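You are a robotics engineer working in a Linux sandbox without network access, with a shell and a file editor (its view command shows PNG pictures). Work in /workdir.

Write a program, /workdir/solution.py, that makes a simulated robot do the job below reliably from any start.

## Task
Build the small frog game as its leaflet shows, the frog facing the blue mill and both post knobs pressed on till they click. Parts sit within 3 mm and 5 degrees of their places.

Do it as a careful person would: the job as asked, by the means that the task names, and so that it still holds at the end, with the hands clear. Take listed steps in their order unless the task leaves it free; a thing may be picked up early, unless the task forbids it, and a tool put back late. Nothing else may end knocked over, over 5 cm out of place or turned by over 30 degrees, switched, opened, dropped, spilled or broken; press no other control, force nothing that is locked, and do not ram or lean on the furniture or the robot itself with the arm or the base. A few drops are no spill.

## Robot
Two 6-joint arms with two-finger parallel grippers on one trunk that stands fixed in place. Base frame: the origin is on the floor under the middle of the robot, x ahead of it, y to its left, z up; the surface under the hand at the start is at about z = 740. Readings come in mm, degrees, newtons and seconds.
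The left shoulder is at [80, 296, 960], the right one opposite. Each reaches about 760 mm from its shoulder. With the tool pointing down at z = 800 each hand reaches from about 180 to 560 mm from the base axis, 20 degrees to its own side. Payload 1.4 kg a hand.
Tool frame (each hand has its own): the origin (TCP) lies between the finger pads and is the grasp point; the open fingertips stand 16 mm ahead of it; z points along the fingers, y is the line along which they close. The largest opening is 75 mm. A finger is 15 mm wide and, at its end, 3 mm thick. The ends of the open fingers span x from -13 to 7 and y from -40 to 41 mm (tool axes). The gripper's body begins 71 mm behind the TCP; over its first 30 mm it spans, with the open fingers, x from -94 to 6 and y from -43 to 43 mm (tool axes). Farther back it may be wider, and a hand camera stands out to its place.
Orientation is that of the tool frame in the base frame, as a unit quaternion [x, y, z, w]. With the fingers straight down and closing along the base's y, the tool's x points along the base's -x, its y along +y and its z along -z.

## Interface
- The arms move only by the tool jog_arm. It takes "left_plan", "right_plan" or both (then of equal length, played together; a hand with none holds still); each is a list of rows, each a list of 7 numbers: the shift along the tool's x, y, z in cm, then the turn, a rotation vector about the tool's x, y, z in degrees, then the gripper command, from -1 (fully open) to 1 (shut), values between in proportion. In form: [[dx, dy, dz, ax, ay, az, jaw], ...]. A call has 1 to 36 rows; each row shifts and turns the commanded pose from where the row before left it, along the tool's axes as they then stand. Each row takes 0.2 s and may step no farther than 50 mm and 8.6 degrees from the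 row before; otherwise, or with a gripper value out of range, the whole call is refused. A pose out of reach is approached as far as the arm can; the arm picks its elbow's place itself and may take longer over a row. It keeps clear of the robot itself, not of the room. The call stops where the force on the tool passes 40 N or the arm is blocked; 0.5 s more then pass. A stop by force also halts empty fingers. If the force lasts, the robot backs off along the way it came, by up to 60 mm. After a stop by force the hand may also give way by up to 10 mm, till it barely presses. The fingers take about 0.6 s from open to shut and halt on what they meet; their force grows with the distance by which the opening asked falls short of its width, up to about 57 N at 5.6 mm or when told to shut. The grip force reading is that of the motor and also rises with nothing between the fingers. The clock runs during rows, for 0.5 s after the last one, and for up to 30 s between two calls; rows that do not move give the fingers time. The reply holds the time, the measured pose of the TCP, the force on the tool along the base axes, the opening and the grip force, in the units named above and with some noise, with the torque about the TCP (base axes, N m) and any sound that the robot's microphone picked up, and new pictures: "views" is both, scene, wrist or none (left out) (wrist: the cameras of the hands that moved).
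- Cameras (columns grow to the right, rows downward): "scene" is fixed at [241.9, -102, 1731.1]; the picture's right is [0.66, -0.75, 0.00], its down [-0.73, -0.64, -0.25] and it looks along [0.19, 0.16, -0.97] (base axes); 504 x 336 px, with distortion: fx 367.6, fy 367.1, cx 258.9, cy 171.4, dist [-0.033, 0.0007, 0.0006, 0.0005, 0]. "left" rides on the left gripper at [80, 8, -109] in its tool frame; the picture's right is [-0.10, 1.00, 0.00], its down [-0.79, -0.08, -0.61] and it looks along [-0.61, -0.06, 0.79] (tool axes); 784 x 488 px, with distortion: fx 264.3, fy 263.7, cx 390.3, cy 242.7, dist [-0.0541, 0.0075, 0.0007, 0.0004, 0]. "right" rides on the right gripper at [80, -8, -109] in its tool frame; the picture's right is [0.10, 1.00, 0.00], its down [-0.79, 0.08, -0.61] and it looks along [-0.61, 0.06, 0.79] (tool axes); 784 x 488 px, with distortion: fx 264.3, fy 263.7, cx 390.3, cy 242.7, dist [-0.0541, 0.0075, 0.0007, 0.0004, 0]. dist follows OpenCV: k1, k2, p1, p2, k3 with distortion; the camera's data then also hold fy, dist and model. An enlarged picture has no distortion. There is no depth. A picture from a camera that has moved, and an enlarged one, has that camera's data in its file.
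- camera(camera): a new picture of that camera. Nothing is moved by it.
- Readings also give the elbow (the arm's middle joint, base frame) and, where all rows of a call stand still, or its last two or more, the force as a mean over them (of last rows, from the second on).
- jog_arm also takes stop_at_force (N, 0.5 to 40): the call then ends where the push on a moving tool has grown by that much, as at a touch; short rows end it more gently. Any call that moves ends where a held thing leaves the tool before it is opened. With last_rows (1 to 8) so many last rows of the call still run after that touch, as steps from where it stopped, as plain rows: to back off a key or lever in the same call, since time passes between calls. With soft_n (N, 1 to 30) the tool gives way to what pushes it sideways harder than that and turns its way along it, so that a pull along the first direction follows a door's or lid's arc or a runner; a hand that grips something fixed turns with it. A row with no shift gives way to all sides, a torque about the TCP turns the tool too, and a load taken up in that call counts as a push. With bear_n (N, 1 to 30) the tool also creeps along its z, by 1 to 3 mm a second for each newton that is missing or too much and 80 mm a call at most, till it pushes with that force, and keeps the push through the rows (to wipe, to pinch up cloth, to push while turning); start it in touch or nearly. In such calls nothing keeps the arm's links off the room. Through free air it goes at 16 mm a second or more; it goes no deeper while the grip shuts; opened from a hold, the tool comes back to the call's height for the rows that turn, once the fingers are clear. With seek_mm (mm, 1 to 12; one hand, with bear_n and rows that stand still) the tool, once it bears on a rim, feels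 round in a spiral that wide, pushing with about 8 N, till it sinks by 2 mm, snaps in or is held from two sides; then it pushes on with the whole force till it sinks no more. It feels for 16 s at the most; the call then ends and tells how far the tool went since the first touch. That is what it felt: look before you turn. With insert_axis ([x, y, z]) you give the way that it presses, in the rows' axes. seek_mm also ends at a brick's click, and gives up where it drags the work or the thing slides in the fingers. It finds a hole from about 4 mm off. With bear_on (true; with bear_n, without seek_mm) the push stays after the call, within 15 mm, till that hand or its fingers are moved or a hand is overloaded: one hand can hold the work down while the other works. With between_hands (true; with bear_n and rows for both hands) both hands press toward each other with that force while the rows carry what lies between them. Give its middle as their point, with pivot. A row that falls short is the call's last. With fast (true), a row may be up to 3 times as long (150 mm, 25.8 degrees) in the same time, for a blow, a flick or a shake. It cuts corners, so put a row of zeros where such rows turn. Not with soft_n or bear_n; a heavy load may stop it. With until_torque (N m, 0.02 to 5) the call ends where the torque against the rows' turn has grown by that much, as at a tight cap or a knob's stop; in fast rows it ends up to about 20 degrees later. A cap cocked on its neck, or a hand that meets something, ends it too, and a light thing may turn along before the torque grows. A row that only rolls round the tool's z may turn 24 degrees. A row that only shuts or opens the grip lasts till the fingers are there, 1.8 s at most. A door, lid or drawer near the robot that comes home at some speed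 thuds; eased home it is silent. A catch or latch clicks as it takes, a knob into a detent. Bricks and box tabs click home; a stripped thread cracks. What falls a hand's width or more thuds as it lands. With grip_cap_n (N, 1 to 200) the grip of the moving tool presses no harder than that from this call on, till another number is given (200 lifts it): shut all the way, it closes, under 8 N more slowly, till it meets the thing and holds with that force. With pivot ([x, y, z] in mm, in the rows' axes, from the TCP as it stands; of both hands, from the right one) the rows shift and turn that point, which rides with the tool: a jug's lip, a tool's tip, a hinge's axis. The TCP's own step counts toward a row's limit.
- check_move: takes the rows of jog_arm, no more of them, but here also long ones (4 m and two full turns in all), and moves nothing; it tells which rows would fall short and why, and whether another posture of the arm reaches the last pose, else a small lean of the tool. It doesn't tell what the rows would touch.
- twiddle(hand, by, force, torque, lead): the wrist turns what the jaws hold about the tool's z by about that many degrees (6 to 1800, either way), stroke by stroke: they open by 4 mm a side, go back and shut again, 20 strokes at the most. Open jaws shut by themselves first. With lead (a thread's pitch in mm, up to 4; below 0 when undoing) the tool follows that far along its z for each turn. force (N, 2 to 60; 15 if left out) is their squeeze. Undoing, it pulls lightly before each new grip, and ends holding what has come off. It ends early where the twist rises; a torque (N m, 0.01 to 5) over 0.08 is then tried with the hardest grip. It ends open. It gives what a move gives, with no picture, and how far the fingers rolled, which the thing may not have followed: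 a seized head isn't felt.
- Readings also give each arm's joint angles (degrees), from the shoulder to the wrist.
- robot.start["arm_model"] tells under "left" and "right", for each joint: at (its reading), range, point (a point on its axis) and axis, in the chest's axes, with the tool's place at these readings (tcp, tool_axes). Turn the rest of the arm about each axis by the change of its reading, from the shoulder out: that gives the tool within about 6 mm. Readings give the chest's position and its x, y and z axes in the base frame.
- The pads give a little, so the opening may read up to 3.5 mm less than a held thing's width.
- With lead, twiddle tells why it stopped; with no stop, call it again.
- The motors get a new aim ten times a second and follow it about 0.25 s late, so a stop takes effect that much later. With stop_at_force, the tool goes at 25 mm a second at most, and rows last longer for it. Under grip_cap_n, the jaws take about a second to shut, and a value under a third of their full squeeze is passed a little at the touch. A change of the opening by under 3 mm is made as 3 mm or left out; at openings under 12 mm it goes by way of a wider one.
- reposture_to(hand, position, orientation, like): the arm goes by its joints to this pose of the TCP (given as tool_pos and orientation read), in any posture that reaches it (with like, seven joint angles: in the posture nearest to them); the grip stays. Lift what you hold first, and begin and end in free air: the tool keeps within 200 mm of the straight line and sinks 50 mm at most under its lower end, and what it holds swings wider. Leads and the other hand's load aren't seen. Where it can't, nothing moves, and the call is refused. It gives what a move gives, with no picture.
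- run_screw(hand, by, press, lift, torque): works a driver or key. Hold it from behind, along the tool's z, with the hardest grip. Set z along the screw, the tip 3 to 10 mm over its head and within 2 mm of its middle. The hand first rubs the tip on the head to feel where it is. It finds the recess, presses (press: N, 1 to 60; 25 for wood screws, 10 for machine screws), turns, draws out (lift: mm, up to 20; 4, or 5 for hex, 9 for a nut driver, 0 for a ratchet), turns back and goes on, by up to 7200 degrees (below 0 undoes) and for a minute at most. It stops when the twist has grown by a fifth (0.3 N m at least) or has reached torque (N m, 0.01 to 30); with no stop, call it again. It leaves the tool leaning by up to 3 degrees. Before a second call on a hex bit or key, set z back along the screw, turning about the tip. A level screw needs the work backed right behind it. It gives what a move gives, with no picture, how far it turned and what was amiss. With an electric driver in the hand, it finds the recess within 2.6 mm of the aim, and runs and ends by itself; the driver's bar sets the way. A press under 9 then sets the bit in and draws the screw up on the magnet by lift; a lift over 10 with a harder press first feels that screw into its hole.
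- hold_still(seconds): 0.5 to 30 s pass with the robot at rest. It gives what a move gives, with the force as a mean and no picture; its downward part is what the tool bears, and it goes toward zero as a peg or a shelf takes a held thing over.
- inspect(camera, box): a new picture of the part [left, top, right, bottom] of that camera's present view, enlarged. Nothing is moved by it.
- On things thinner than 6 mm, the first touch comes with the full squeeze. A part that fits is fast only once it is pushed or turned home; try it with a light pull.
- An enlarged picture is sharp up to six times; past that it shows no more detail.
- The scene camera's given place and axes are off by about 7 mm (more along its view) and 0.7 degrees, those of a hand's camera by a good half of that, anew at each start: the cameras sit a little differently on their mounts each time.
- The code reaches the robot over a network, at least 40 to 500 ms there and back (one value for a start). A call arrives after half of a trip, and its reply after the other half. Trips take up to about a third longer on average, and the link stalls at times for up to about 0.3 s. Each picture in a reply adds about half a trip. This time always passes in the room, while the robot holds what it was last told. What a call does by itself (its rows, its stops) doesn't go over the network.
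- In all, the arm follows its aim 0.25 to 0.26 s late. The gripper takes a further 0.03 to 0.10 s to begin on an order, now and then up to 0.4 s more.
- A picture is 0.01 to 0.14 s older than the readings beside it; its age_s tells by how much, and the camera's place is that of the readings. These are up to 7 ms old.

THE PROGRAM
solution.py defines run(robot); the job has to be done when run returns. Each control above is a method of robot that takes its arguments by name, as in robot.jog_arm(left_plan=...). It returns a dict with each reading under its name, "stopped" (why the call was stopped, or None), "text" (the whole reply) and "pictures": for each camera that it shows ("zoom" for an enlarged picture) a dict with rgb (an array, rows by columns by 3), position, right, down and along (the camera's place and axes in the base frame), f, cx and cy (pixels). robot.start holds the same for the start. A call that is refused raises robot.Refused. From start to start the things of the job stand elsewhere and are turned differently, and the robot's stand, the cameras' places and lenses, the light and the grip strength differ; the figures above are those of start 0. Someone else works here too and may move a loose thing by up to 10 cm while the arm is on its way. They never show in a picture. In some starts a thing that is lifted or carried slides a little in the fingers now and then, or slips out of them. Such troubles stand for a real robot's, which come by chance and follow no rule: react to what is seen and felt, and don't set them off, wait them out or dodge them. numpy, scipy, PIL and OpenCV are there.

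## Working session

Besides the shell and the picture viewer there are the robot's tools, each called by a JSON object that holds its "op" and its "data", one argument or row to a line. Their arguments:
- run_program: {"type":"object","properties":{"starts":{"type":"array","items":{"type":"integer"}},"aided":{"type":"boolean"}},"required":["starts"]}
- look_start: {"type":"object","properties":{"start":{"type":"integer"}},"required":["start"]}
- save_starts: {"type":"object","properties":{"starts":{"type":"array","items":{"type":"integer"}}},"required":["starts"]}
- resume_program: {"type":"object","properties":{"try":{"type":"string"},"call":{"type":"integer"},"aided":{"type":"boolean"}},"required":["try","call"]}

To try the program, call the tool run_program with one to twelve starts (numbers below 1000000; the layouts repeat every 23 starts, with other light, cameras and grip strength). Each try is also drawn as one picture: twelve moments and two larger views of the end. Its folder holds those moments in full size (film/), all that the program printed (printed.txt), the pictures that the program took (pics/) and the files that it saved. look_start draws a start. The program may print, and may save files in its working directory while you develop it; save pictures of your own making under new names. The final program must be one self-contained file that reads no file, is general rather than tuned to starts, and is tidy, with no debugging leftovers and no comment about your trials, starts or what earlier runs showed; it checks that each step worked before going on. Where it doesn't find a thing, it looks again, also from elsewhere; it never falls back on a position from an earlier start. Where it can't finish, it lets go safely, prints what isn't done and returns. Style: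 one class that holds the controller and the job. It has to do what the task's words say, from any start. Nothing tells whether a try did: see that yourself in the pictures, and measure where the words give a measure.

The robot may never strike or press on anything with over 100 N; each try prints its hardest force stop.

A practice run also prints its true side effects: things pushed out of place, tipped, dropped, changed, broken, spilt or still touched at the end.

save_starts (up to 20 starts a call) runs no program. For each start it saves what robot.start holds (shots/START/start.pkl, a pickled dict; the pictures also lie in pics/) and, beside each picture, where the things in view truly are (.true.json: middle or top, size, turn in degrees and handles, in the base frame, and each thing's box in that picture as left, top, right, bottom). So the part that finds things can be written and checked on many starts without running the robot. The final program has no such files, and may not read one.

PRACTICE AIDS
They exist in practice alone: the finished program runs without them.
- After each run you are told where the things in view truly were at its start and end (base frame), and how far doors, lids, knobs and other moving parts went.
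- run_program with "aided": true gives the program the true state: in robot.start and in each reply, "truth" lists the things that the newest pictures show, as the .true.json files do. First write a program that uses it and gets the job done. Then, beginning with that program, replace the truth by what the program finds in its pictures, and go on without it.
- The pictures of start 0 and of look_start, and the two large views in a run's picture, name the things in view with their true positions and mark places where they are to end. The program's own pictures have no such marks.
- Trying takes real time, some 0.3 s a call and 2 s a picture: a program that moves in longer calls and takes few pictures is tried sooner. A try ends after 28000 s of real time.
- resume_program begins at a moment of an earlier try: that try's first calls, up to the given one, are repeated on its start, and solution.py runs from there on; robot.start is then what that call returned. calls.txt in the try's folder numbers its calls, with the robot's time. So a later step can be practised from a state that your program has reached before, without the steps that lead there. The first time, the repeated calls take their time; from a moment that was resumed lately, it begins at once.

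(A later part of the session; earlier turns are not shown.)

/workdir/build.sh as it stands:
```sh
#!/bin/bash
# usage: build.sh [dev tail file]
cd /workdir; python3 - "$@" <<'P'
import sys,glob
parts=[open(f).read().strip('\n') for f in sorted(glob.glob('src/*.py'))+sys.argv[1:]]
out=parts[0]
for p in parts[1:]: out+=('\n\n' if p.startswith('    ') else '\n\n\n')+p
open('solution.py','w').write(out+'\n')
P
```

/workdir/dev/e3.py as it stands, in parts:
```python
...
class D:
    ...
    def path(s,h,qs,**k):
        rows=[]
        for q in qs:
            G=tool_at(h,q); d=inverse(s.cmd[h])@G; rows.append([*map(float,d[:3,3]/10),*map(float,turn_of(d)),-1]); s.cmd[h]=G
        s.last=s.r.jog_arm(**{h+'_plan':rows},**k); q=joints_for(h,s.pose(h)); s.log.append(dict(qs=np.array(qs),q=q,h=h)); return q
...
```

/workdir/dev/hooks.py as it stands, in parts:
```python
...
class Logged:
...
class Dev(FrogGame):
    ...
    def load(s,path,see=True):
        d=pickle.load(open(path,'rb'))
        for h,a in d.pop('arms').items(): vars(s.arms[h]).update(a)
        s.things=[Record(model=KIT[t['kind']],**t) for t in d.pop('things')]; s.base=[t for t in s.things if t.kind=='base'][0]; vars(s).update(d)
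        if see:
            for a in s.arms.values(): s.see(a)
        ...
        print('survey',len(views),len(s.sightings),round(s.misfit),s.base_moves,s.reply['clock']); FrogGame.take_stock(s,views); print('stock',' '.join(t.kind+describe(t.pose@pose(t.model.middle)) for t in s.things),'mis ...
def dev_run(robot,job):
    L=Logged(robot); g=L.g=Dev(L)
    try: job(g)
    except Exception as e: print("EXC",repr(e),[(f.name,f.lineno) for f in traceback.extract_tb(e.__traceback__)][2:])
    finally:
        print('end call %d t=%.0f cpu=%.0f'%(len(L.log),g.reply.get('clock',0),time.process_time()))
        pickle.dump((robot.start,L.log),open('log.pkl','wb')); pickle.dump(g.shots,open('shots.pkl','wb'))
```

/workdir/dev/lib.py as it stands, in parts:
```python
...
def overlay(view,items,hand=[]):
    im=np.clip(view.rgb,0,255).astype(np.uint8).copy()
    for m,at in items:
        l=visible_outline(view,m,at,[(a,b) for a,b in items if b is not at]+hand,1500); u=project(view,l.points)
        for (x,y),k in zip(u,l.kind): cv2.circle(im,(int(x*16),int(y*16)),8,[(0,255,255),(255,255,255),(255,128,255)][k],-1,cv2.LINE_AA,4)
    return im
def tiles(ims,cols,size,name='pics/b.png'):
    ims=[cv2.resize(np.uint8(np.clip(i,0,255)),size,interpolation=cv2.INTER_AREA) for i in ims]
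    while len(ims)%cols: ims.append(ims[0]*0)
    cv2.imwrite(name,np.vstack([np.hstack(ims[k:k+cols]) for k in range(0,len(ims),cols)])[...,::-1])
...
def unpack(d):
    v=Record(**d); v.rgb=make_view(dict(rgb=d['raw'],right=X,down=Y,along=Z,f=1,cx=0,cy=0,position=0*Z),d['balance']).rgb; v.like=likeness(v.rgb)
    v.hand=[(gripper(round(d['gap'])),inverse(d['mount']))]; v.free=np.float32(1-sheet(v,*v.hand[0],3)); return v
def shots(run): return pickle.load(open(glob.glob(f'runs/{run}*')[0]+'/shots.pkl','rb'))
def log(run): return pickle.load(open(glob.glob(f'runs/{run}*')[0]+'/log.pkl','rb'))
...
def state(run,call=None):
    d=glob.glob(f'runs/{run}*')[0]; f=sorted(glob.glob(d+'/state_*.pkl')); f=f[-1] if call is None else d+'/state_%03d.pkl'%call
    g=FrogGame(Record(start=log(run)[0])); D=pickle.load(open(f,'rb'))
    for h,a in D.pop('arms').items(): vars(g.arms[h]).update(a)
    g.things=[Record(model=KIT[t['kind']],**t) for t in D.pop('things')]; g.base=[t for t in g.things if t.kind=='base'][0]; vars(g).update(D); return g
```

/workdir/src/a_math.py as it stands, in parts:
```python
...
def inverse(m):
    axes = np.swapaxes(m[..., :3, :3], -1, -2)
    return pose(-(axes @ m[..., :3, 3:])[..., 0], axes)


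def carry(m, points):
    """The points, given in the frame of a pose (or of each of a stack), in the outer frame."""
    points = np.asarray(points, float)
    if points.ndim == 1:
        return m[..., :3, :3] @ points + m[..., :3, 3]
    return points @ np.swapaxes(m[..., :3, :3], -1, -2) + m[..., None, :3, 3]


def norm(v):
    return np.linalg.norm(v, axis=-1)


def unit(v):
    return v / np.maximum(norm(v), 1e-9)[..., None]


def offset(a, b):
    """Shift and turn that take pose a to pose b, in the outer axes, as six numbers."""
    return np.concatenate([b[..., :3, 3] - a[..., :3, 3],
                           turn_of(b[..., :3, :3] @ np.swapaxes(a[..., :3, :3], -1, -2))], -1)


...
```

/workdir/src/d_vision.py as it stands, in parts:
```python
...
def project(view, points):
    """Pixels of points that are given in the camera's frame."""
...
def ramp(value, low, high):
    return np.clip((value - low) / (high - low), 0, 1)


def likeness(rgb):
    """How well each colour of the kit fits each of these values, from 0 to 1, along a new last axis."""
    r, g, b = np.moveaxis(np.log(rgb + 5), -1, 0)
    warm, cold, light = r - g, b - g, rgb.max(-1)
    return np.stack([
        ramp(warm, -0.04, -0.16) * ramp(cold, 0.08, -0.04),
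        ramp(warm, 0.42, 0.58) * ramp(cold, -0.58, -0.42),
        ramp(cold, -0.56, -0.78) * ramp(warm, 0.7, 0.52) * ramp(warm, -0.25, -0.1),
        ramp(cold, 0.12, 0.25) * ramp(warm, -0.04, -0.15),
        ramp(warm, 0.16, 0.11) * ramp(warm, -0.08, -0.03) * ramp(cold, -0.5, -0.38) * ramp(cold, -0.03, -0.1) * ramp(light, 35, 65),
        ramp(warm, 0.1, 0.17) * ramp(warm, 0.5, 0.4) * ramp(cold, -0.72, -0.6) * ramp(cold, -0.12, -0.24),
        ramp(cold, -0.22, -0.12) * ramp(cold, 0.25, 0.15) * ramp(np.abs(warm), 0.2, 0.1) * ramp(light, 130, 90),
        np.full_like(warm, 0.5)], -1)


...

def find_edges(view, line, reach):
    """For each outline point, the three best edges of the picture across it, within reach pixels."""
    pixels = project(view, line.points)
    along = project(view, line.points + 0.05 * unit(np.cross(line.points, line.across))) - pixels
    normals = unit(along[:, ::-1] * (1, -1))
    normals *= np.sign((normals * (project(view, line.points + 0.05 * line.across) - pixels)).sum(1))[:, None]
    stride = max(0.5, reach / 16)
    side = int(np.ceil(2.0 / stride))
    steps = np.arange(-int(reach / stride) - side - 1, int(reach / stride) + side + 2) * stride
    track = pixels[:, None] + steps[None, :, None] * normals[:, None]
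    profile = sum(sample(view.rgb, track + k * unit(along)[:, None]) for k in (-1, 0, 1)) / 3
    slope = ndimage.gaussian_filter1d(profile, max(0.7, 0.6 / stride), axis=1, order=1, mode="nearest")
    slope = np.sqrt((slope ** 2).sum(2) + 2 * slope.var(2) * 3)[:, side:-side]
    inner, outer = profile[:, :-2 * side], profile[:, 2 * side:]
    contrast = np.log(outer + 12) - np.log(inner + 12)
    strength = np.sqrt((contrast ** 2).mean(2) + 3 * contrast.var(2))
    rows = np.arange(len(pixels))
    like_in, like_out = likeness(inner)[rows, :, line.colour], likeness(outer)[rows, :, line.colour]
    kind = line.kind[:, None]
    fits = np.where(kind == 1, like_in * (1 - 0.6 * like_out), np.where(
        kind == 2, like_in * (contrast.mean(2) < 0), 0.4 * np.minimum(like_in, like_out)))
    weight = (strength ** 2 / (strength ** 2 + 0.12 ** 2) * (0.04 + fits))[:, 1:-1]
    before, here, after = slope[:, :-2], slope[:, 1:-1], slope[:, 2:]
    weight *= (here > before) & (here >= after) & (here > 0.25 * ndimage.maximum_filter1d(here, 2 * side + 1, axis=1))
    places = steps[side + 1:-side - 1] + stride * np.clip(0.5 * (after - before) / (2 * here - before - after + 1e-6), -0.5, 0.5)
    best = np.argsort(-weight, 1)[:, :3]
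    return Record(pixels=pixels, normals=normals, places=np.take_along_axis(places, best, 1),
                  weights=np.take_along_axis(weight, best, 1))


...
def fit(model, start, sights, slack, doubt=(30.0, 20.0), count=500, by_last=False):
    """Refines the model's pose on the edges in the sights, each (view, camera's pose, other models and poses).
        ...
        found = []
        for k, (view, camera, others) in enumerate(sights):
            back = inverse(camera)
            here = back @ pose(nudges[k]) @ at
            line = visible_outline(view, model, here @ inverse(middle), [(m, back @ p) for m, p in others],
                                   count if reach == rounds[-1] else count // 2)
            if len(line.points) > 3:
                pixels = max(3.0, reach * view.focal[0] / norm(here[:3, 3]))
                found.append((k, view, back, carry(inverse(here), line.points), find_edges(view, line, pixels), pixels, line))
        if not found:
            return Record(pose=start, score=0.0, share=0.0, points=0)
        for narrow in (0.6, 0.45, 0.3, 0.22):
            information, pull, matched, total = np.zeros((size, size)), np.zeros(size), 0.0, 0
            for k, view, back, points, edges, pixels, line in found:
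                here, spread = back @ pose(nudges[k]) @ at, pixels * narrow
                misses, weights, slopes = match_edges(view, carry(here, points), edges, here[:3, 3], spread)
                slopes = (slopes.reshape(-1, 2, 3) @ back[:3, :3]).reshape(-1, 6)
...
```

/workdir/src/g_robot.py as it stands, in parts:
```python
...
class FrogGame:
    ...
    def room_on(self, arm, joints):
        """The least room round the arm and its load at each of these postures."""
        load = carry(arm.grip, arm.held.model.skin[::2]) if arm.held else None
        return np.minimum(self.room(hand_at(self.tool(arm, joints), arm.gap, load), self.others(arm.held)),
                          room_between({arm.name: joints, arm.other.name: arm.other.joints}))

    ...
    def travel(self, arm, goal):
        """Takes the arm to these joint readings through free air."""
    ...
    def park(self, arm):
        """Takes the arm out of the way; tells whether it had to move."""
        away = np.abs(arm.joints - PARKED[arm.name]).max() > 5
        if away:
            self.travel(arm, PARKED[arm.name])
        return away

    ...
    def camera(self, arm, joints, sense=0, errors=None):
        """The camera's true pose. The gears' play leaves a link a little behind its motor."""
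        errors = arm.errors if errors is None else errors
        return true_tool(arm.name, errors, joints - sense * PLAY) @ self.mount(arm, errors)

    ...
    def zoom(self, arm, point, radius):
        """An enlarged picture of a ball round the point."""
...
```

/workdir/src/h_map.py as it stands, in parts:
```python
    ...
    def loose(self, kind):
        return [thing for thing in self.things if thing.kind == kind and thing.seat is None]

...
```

View /workdir/pics/b.png

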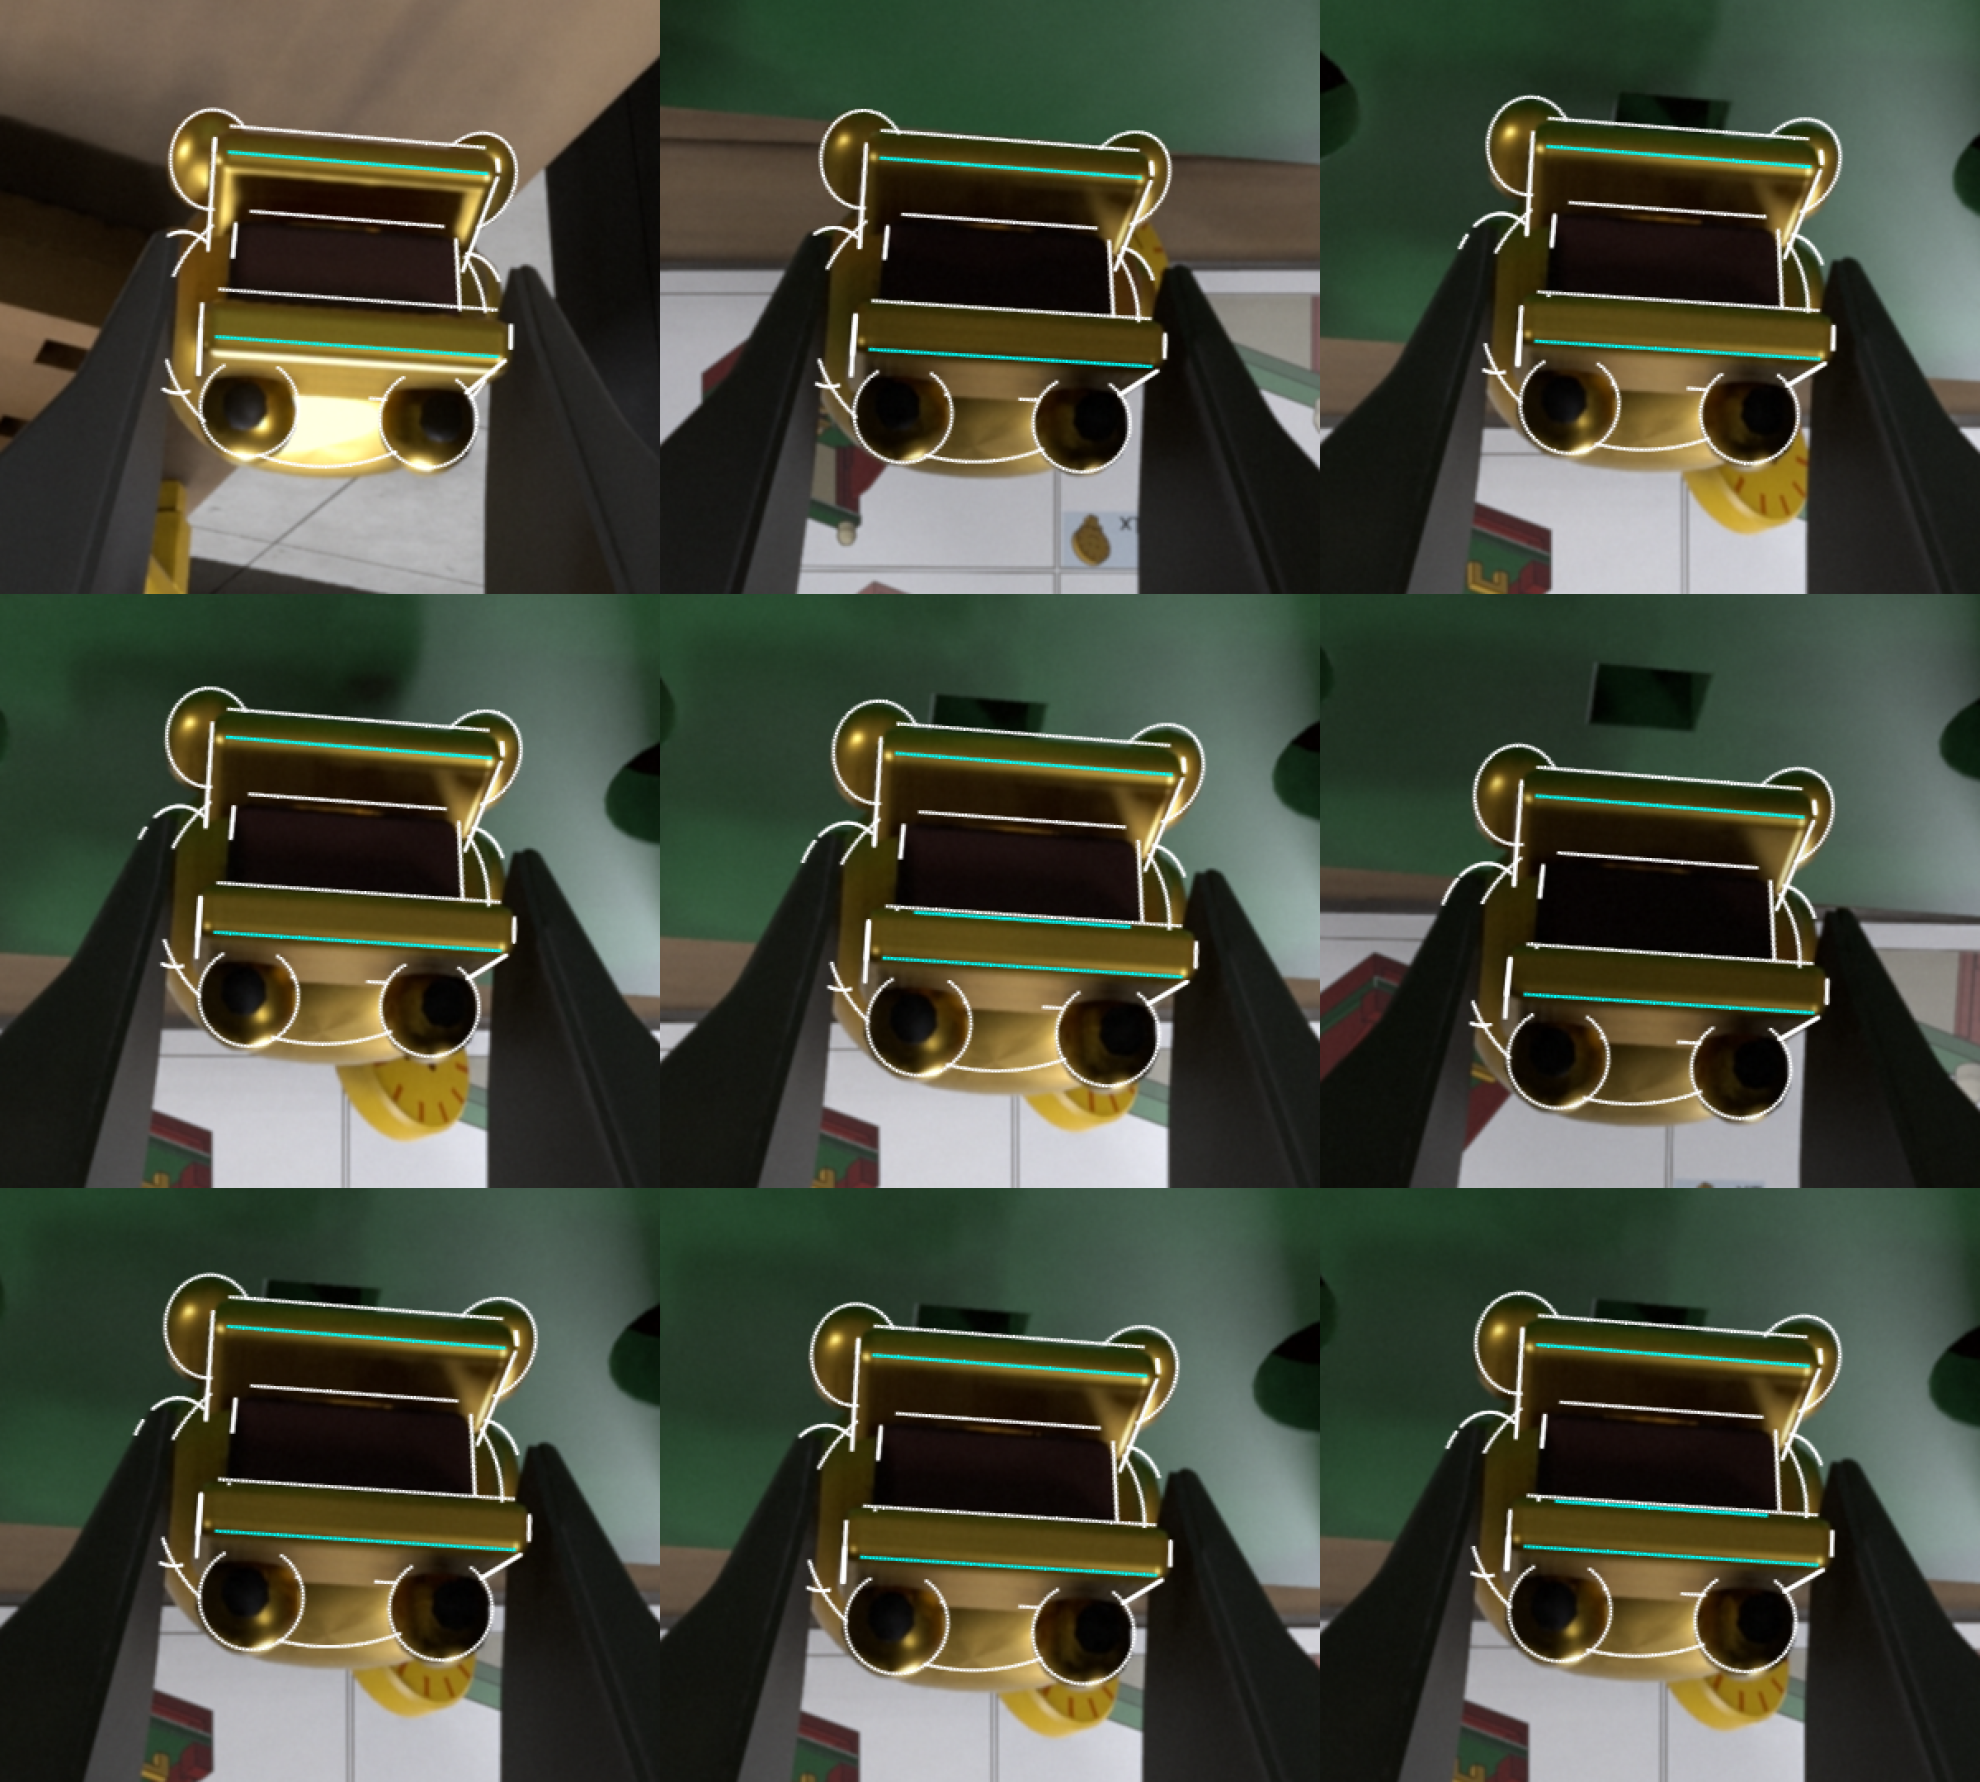

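```bash
cd /workdir && cat > dev/e7.py <<'E'
def job(g):
    g.load('/workdir/runs/018_start6/state_061.pkl') if os.path.exists('/workdir/runs/018_start6/state_061.pkl') else print('no file')
    f=g.loose('frog')[0]; c=carry(f.pose,f.model.middle); arm=g.arms['right']; g.park(arm.other)
    J=g.random.uniform((-30,-10,30,5,-70,-110),(80,100,135,98,70,110),(400000,6)); C=g.camera(arm,J); p=carry(inverse(C),c)
    u=project(arm.view,p); ok=(norm(p)>110)&(norm(p)<175)&(p[:,2]>0.85*norm(p))&(u[:,1]<225)&(u[:,1]>90); J,C=J[ok],C[ok]
    J=J[:1500]; C=C[:1500]; ok=np.concatenate([g.room_on(arm,J[k:k+100]) for k in range(0,len(J),100)])>15; J,C=J[ok],C[ok]; W=unit(C[:,:3,3]-c); print(len(J))
    sel=[int(W[:,2].argmin())]
    while len(sel)<14: sel.append(int((W@W[sel].T).max(1).argmin()))
    for k in sorted(sel,key=lambda k:np.arctan2(W[k,1],W[k,0])):
        g.travel(arm,J[k]); g.zoom(arm,c,40)
def run(robot): dev_run(robot,job)
E
./build.sh dev/hooks.py dev/e7.py; sed -n 58,64p runs/018_start6/calls.txt | cut -c1-150
```

```text
58 106.2 s jog_arm
59 106.2 s inspect
60 106.4 s inspect
61 106.6 s inspect
62 122.3 s jog_arm
63 123.5 s jog_arm
64 126.1 s jog_arm
```

{"op": "resume_program", "data": {
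  "try": "018_start6",
  "call": 61
}}

```text
start 6: the program crashed; ended at 107 s after 0 calls; force stops 0; side effects: none; picture: runs/019_start6/film.png
truly, at the start (base frame, mm): small frog game base middle [446.0, 58.0, 818.0], turned -94.0 degrees; brass frog middle [310.0, -201.0, 764.0], turned 63.0 degrees; blue mill middle [389.0, -223.0, 753.0], turned 103.0 degrees; yellow bridge middle [275.0, -47.0, 760.0], turned -55.0 degrees; sloping side board middle [526.0, 272.0, 785.0], turned -25.0 degrees; yellow bridge middle [456.0, -166.0, 760.0], turned 30.0 degrees; sloping side board middle [541.0, 307.0, 785.0], turned -25.0 degrees; lettered back board middle [557.0, 341.0, 794.0], turned -25.0 degrees; top rail middle [312.0, 70.0, 746.0], turned -90.0 degrees; yellow sun middle [603.0, 81.0, 766.0], turned -132.0 degrees; post knob middle [289.0, 306.0, 753.0], turned 91.0 degrees; post knob middle [342.0, 290.0, 753.0], turned 65.0 degrees; peg holder middle [415.0, -110.0, 752.0], turned -90.0 degrees; board holder middle [541.0, 307.0, 754.0], turned -25.0 degrees
truly, at the end (base frame, mm): small frog game base middle [446.0, 58.0, 818.0], turned -94.0 degrees; brass frog middle [310.0, -201.0, 764.0], turned 63.0 degrees; blue mill middle [389.0, -223.0, 753.0], turned 103.0 degrees; yellow bridge middle [275.0, -47.0, 760.0], turned -55.0 degrees; sloping side board middle [526.0, 272.0, 785.0], turned -25.0 degrees; yellow bridge middle [456.0, -166.0, 760.0], turned 30.0 degrees; sloping side board middle [541.0, 307.0, 785.0], turned -25.0 degrees; lettered back board middle [557.0, 341.0, 794.0], turned -25.0 degrees; top rail middle [312.0, 70.0, 746.0], turned -90.0 degrees; yellow sun middle [603.0, 81.0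, 766.0], turned -132.0 degrees; post knob middle [289.0, 306.0, 753.0], turned 91.0 degrees; post knob middle [342.0, 290.0, 753.0], turned 65.0 degrees; board holder middle [541.0, 307.0, 754.0], turned -25.0 degrees; peg holder middle [415.0, -110.0, 752.0], turned -90.0 degrees; frog game leaflet middle [751.0, -24.0, 873.0], turned -87.0 degrees; scrap tray middle [550.0, 620.0, 753.0], turned -90.0 degrees
Traceback (most recent call last):
  File "solution.py", line 1905, in run
    def run(robot): dev_run(robot,job)
                    ~~~~~~~^^^^^^^^^^^
  File "solution.py", line 1887, in dev_run
    L=Logged(robot); g=L.g=Dev(L)
                           ~~~^^^
  File "solution.py", line 995, in __init__
    view = make_view(robot.start["pictures"][arm.name])
                     ~~~~~~~~~~~~~~~~~~~~~~~^^^^^^^^^^
KeyError: 'left'
```

```bash
cd /workdir && python3 - <<'E'
p='dev/hooks.py'; s=open(p).read()
s=s.replace("""def dev_run(robot,job):
    L=Logged(robot); g=L.g=Dev(L)
    try: job(g)""","""def dev_run(robot,job):
    L=Logged(robot); resume='arm_model' not in robot.start or 'scene' not in robot.start.get('pictures',{})
    if resume: L.start=pickle.load(open('/workdir/runs/%s/log.pkl'%RESUME[0],'rb'))[0]; L.log=[('',{},{},None)]*RESUME[1]
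    g=L.g=Dev(L); g.resumed=resume
    if resume: g.load('/workdir/runs/%s/state_%03d.pkl'%RESUME); g.resumed=True
    try: job(g)""").replace("pickle.dump((robot.start,L.log)","pickle.dump((L.start,L.log)")
open(p,'w').write(s)
p='dev/e7.py'; s=open(p).read().split('\n'); s[1]='    pass'; open(p,'w').write("RESUME=('018_start6',61)\n"+'\n'.join(s))
E
./build.sh dev/hooks.py dev/e7.py
```

```text
(no output)
```

{"op": "resume_program", "data": {
  "try": "018_start6",
  "call": 61
}}

```text
start 6: the program ran to its end; ended at 158 s after 21 calls; force stops 0; side effects: none; picture: runs/020_start6/film.png
truly, at the start (base frame, mm): small frog game base middle [446.0, 58.0, 818.0], turned -94.0 degrees; brass frog middle [310.0, -201.0, 764.0], turned 63.0 degrees; blue mill middle [389.0, -223.0, 753.0], turned 103.0 degrees; yellow bridge middle [275.0, -47.0, 760.0], turned -55.0 degrees; sloping side board middle [526.0, 272.0, 785.0], turned -25.0 degrees; yellow bridge middle [456.0, -166.0, 760.0], turned 30.0 degrees; sloping side board middle [541.0, 307.0, 785.0], turned -25.0 degrees; lettered back board middle [557.0, 341.0, 794.0], turned -25.0 degrees; top rail middle [312.0, 70.0, 746.0], turned -90.0 degrees; yellow sun middle [603.0, 81.0, 766.0], turned -132.0 degrees; post knob middle [289.0, 306.0, 753.0], turned 91.0 degrees; post knob middle [342.0, 290.0, 753.0], turned 65.0 degrees; peg holder middle [415.0, -110.0, 752.0], turned -90.0 degrees; board holder middle [541.0, 307.0, 754.0], turned -25.0 degrees
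truly, at the end (base frame, mm): small frog game base middle [446.0, 58.0, 818.0], turned -94.0 degrees; brass frog middle [310.0, -201.0, 764.0], turned 63.0 degrees; blue mill middle [389.0, -223.0, 753.0], turned 103.0 degrees; yellow bridge middle [275.0, -47.0, 760.0], turned -55.0 degrees; sloping side board middle [526.0, 272.0, 785.0], turned -25.0 degrees; yellow bridge middle [456.0, -166.0, 760.0], turned 30.0 degrees; sloping side board middle [541.0, 307.0, 785.0], turned -25.0 degrees; lettered back board middle [557.0, 341.0, 794.0], turned -25.0 degrees; top rail middle [312.0, 70.0, 746.0], turned -90.0 degrees; yellow sun middle [603.0, 81.0, 766.0], turned -132.0 degrees; post knob middle [289.0, 306.0, 753.0], turned 91.0 degrees; post knob middle [342.0, 290.0, 753.0], turned 65.0 degrees; peg holder middle [415.0, -110.0, 752.0], turned -90.0 degrees; board holder middle [541.0, 307.0, 754.0], turned -25.0 degrees
174
EXC Trouble('the right arm was stopped on its way') [('travel', 1139)]
end call 82 t=158 cpu=8
```

```bash
cd /workdir && export OMP_NUM_THREADS=1 && cat > dev/t33.py <<'E'
exec(open('/workdir/dev/lib.py').read())
st,L=log('020'); print(L[-1][2]['text'][:1500]); print(len(L[-1][1]['right_plan']))
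S=[d for d in shots('020') if d['dist'] is None]; ims=[]; g=state('018',61); f=g.loose('frog')[0]
for d in S:
    v=unpack(d); r=fit(f.model,f.pose,[(v,v.camera,[(a,v.camera@b) for a,b in v.hand])],4,(5,5),900); print(round(r.share,2),offset(f.pose,r.pose))
    ims.append(overlay(v,[(f.model,inverse(v.camera)@r.pose)],v.hand)[44:444,192:592])
tiles(ims,4,(490,490))
E
python3 dev/t33.py
```

```text
clock: 157.5
left_tool_pos: [279.7, 347.2, 984.9]
left_orientation: [-0.102, 0.989, 0.011, 0.107]
left_ft_force: [1.6, 0.6, 0.8]
left_moment: [-0.05, -0.03, 0.02]
left_finger_gap: 74.9
left_finger_force: 0.2
left_joint angles: [-12.1, -12.3, 0.0, 113.5, 66.3, 89.9, -0.3]
left_elbow: [25.0, 292.1, 1218.0]
right_tool_pos: [289.7, -182.1, 829.5]
right_orientation: [0.951, -0.214, 0.187, 0.121]
right_ft_force: [-0.1, -0.2, -0.5]
right_moment: [0.05, 0.07, -0.01]
right_finger_gap: 74.9
right_finger_force: 0.0
right_joint angles: [52.4, 10.3, 0.0, 140.5, 33.1, 115.4, -101.3]
right_elbow: [101.0, -247.0, 1220.0]
right hand out of reach, approached as far as the arm can: row 11 (row 11: the arm would meet the robot's body; short by 21.0 mm and 1.0 degrees)
right joints allow a turn about the tool's z of: [0.0, -10.0]
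chest position: [0.0, 0.1, 960.1]
chest axes: [[1.0, 0.0, 0.0], [0.0, 1.0, 0.0], [0.0, 0.0, 1.0]]
12
0.11 [ 0.63  1.   -1.5  -1.34  2.05  1.77]
0.26 [ 1.21  0.45 -0.28  0.58  0.82  0.64]
0.24 [-0.16 -2.05  0.89 -0.92  1.25 -0.63]
0.3 [-2.17 -1.15 -0.23 -0.56  2.87  0.3 ]
0.38 [-1.99 -1.35  2.39  0.29  0.91  0.4 ]
0.25 [-5.15  1.22 -0.88 -0.67  1.19  0.88]
0.11 [-1.15 -1.91 -1.41 -1.09  1.05  0.95]
0.34 [-4.62 -0.7   0.29 -0.69  1.36  0.33]
```

View /workdir/pics/b.png

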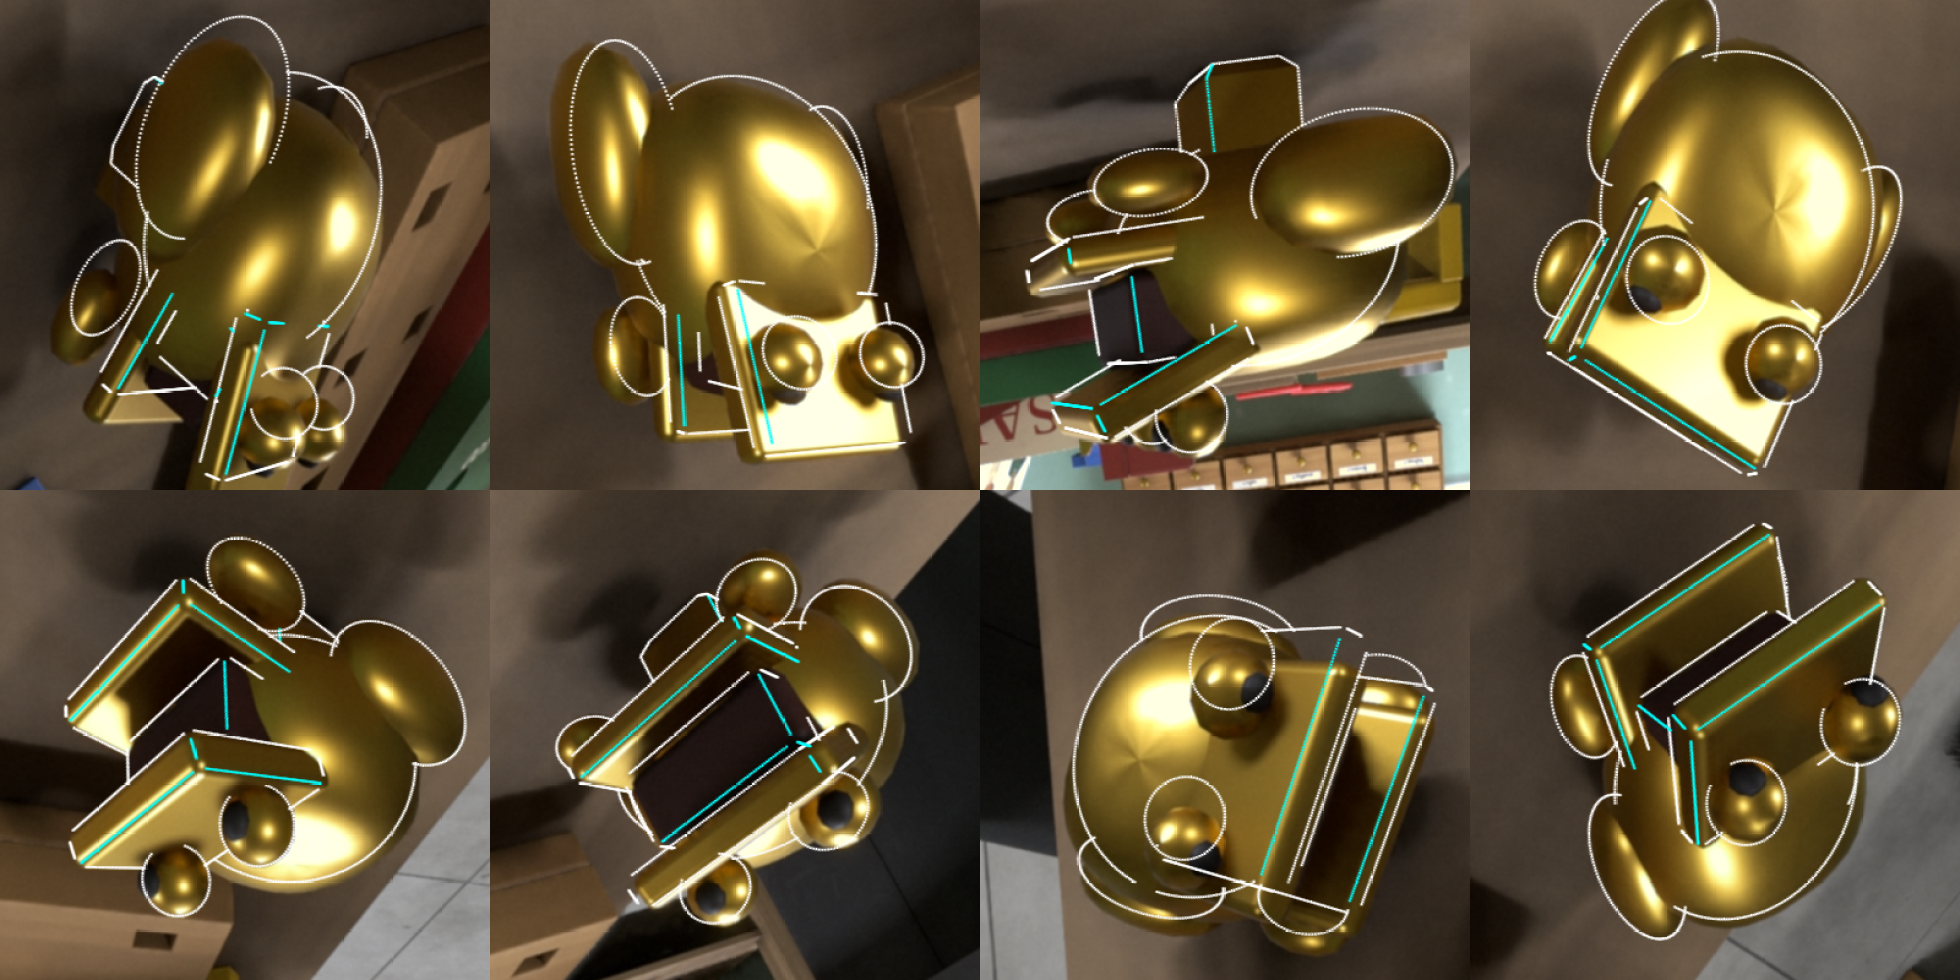

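```bash
cd /workdir && export OMP_NUM_THREADS=1 && python3 - <<'E'
p='src/d_vision.py'; s=open(p).read()
s=s.replace('''def find_edges(view, line, reach):
    """For each outline point, the three best edges of the picture across it, within reach pixels."""''','''def find_edges(view, line, reach, inward):
    """For each outline point, the three best edges of the picture across it, within reach pixels.

    inward is what an edge counts that has the model's colour on both sides.
    """''')
s=s.replace("like_in * (1 - 0.6 * like_out), np.where(","like_in * (1 - (1 - inward) * like_out), np.where(").replace("0.4 * np.minimum(like_in, like_out)))","inward * np.minimum(like_in, like_out)))")
s=s.replace("weight = (strength ** 2 / (strength ** 2 + 0.12 ** 2) * (0.04 + fits))","weight = (strength ** 2 / (strength ** 2 + 0.12 ** 2) * (0.1 * inward + fits))")
s=s.replace("""                found.append((k, view, back, carry(inverse(here), line.points), find_edges(view, line, pixels), pixels, line))""","""                edges = find_edges(view, line, pixels, 0.4 - 0.35 * ramp(reach, 1.0, 3.0))
                found.append((k, view, back, carry(inverse(here), line.points), edges, pixels, line))""")
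s=s.replace("ramp(cold, -0.56, -0.78) * ramp(warm, 0.7, 0.52) * ramp(warm, -0.25, -0.1),","ramp(cold, -0.56, -0.78) * ramp(warm, 0.7, 0.52) * ramp(warm - 0.5 * cold, 0.05, 0.25),")
open(p,'w').write(s)
E
sed -i 's/^st,L=log.*//' dev/t33.py; python3 dev/t33.py; cat dev/t9.py | head -30; grep -l frog2 dev/*.py
```

```text
0.14 [ 1.22  1.99 -2.03  0.52  1.77  1.97]
0.24 [ 2.93 -0.15 -2.13 -1.2  -0.68  0.2 ]
0.24 [-0.18 -2.23  0.93 -1.07  1.16  0.32]
0.4 [-1.36 -0.79 -0.36  0.71  0.38 -0.07]
0.39 [-2.02 -1.34  2.4   0.29  0.95  0.31]
0.33 [-3.42 -0.39  0.41  0.43  0.79 -0.55]
0.19 [ 1.   -2.65  0.95 -0.05  1.06  0.2 ]
0.47 [-5.   -0.36 -0.29  0.44  0.84 -0.02]
exec(open('dev/tools.py').read()); exec(open('dev/e2.py').read())
out=pickle.load(open('dev/cal.pkl','rb'))
def calviews(st):
    b,L=pickle.load(open(f'runs/012_start{st}/log.pkl','rb')); V=[]
    for o in out[st]:
        v=make_view(L[o['i']]['pic']); v.camera=o['W']@inverse(o['at']); V.append(v)
    return V
if __name__=='__main__':
  ims=[]
  for st,W in((5,W_(415,-260,740,-90)),(0,W_(449,-151,740,-83))):
    V=calviews(st)
    for z in ((24,) if st==0 else (24,10)):
        gx,gy=np.meshgrid(np.arange(-140,140,.2),np.arange(50,-50,-.2)); P=carry(W,np.stack([gx,gy,gx*0+z],-1).reshape(-1,3)); S=[]
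        for v in sorted(V,key=lambda v:norm(v.camera[:2,3]-W[:2,3]))[:16]:
            u=project(v,carry(inverse(v.camera),P)).reshape(*gx.shape,2); s=sample(v.rgb,u); s[~within(v,u)|(s.max(-1)<60)&(u[...,1]>215)]=np.nan; S.append(s)
        im=np.nan_to_num(np.nanmedian(S,0)).astype(np.uint8).copy()
        for x in range(-120,121,20): cv2.putText(im,str(x),((x+140)*5,12),0,.4,(255,255,255)); cv2.line(im,((x+140)*5,0),((x+140)*5,25),(255,255,255))
        ims.append(im)
  cv2.imwrite('pics/b.png',cv2.resize(np.vstack(ims[:2]),None,fx=.8,fy=.8,interpolation=cv2.INTER_AREA)[...,::-1])
dev/t14.py
```

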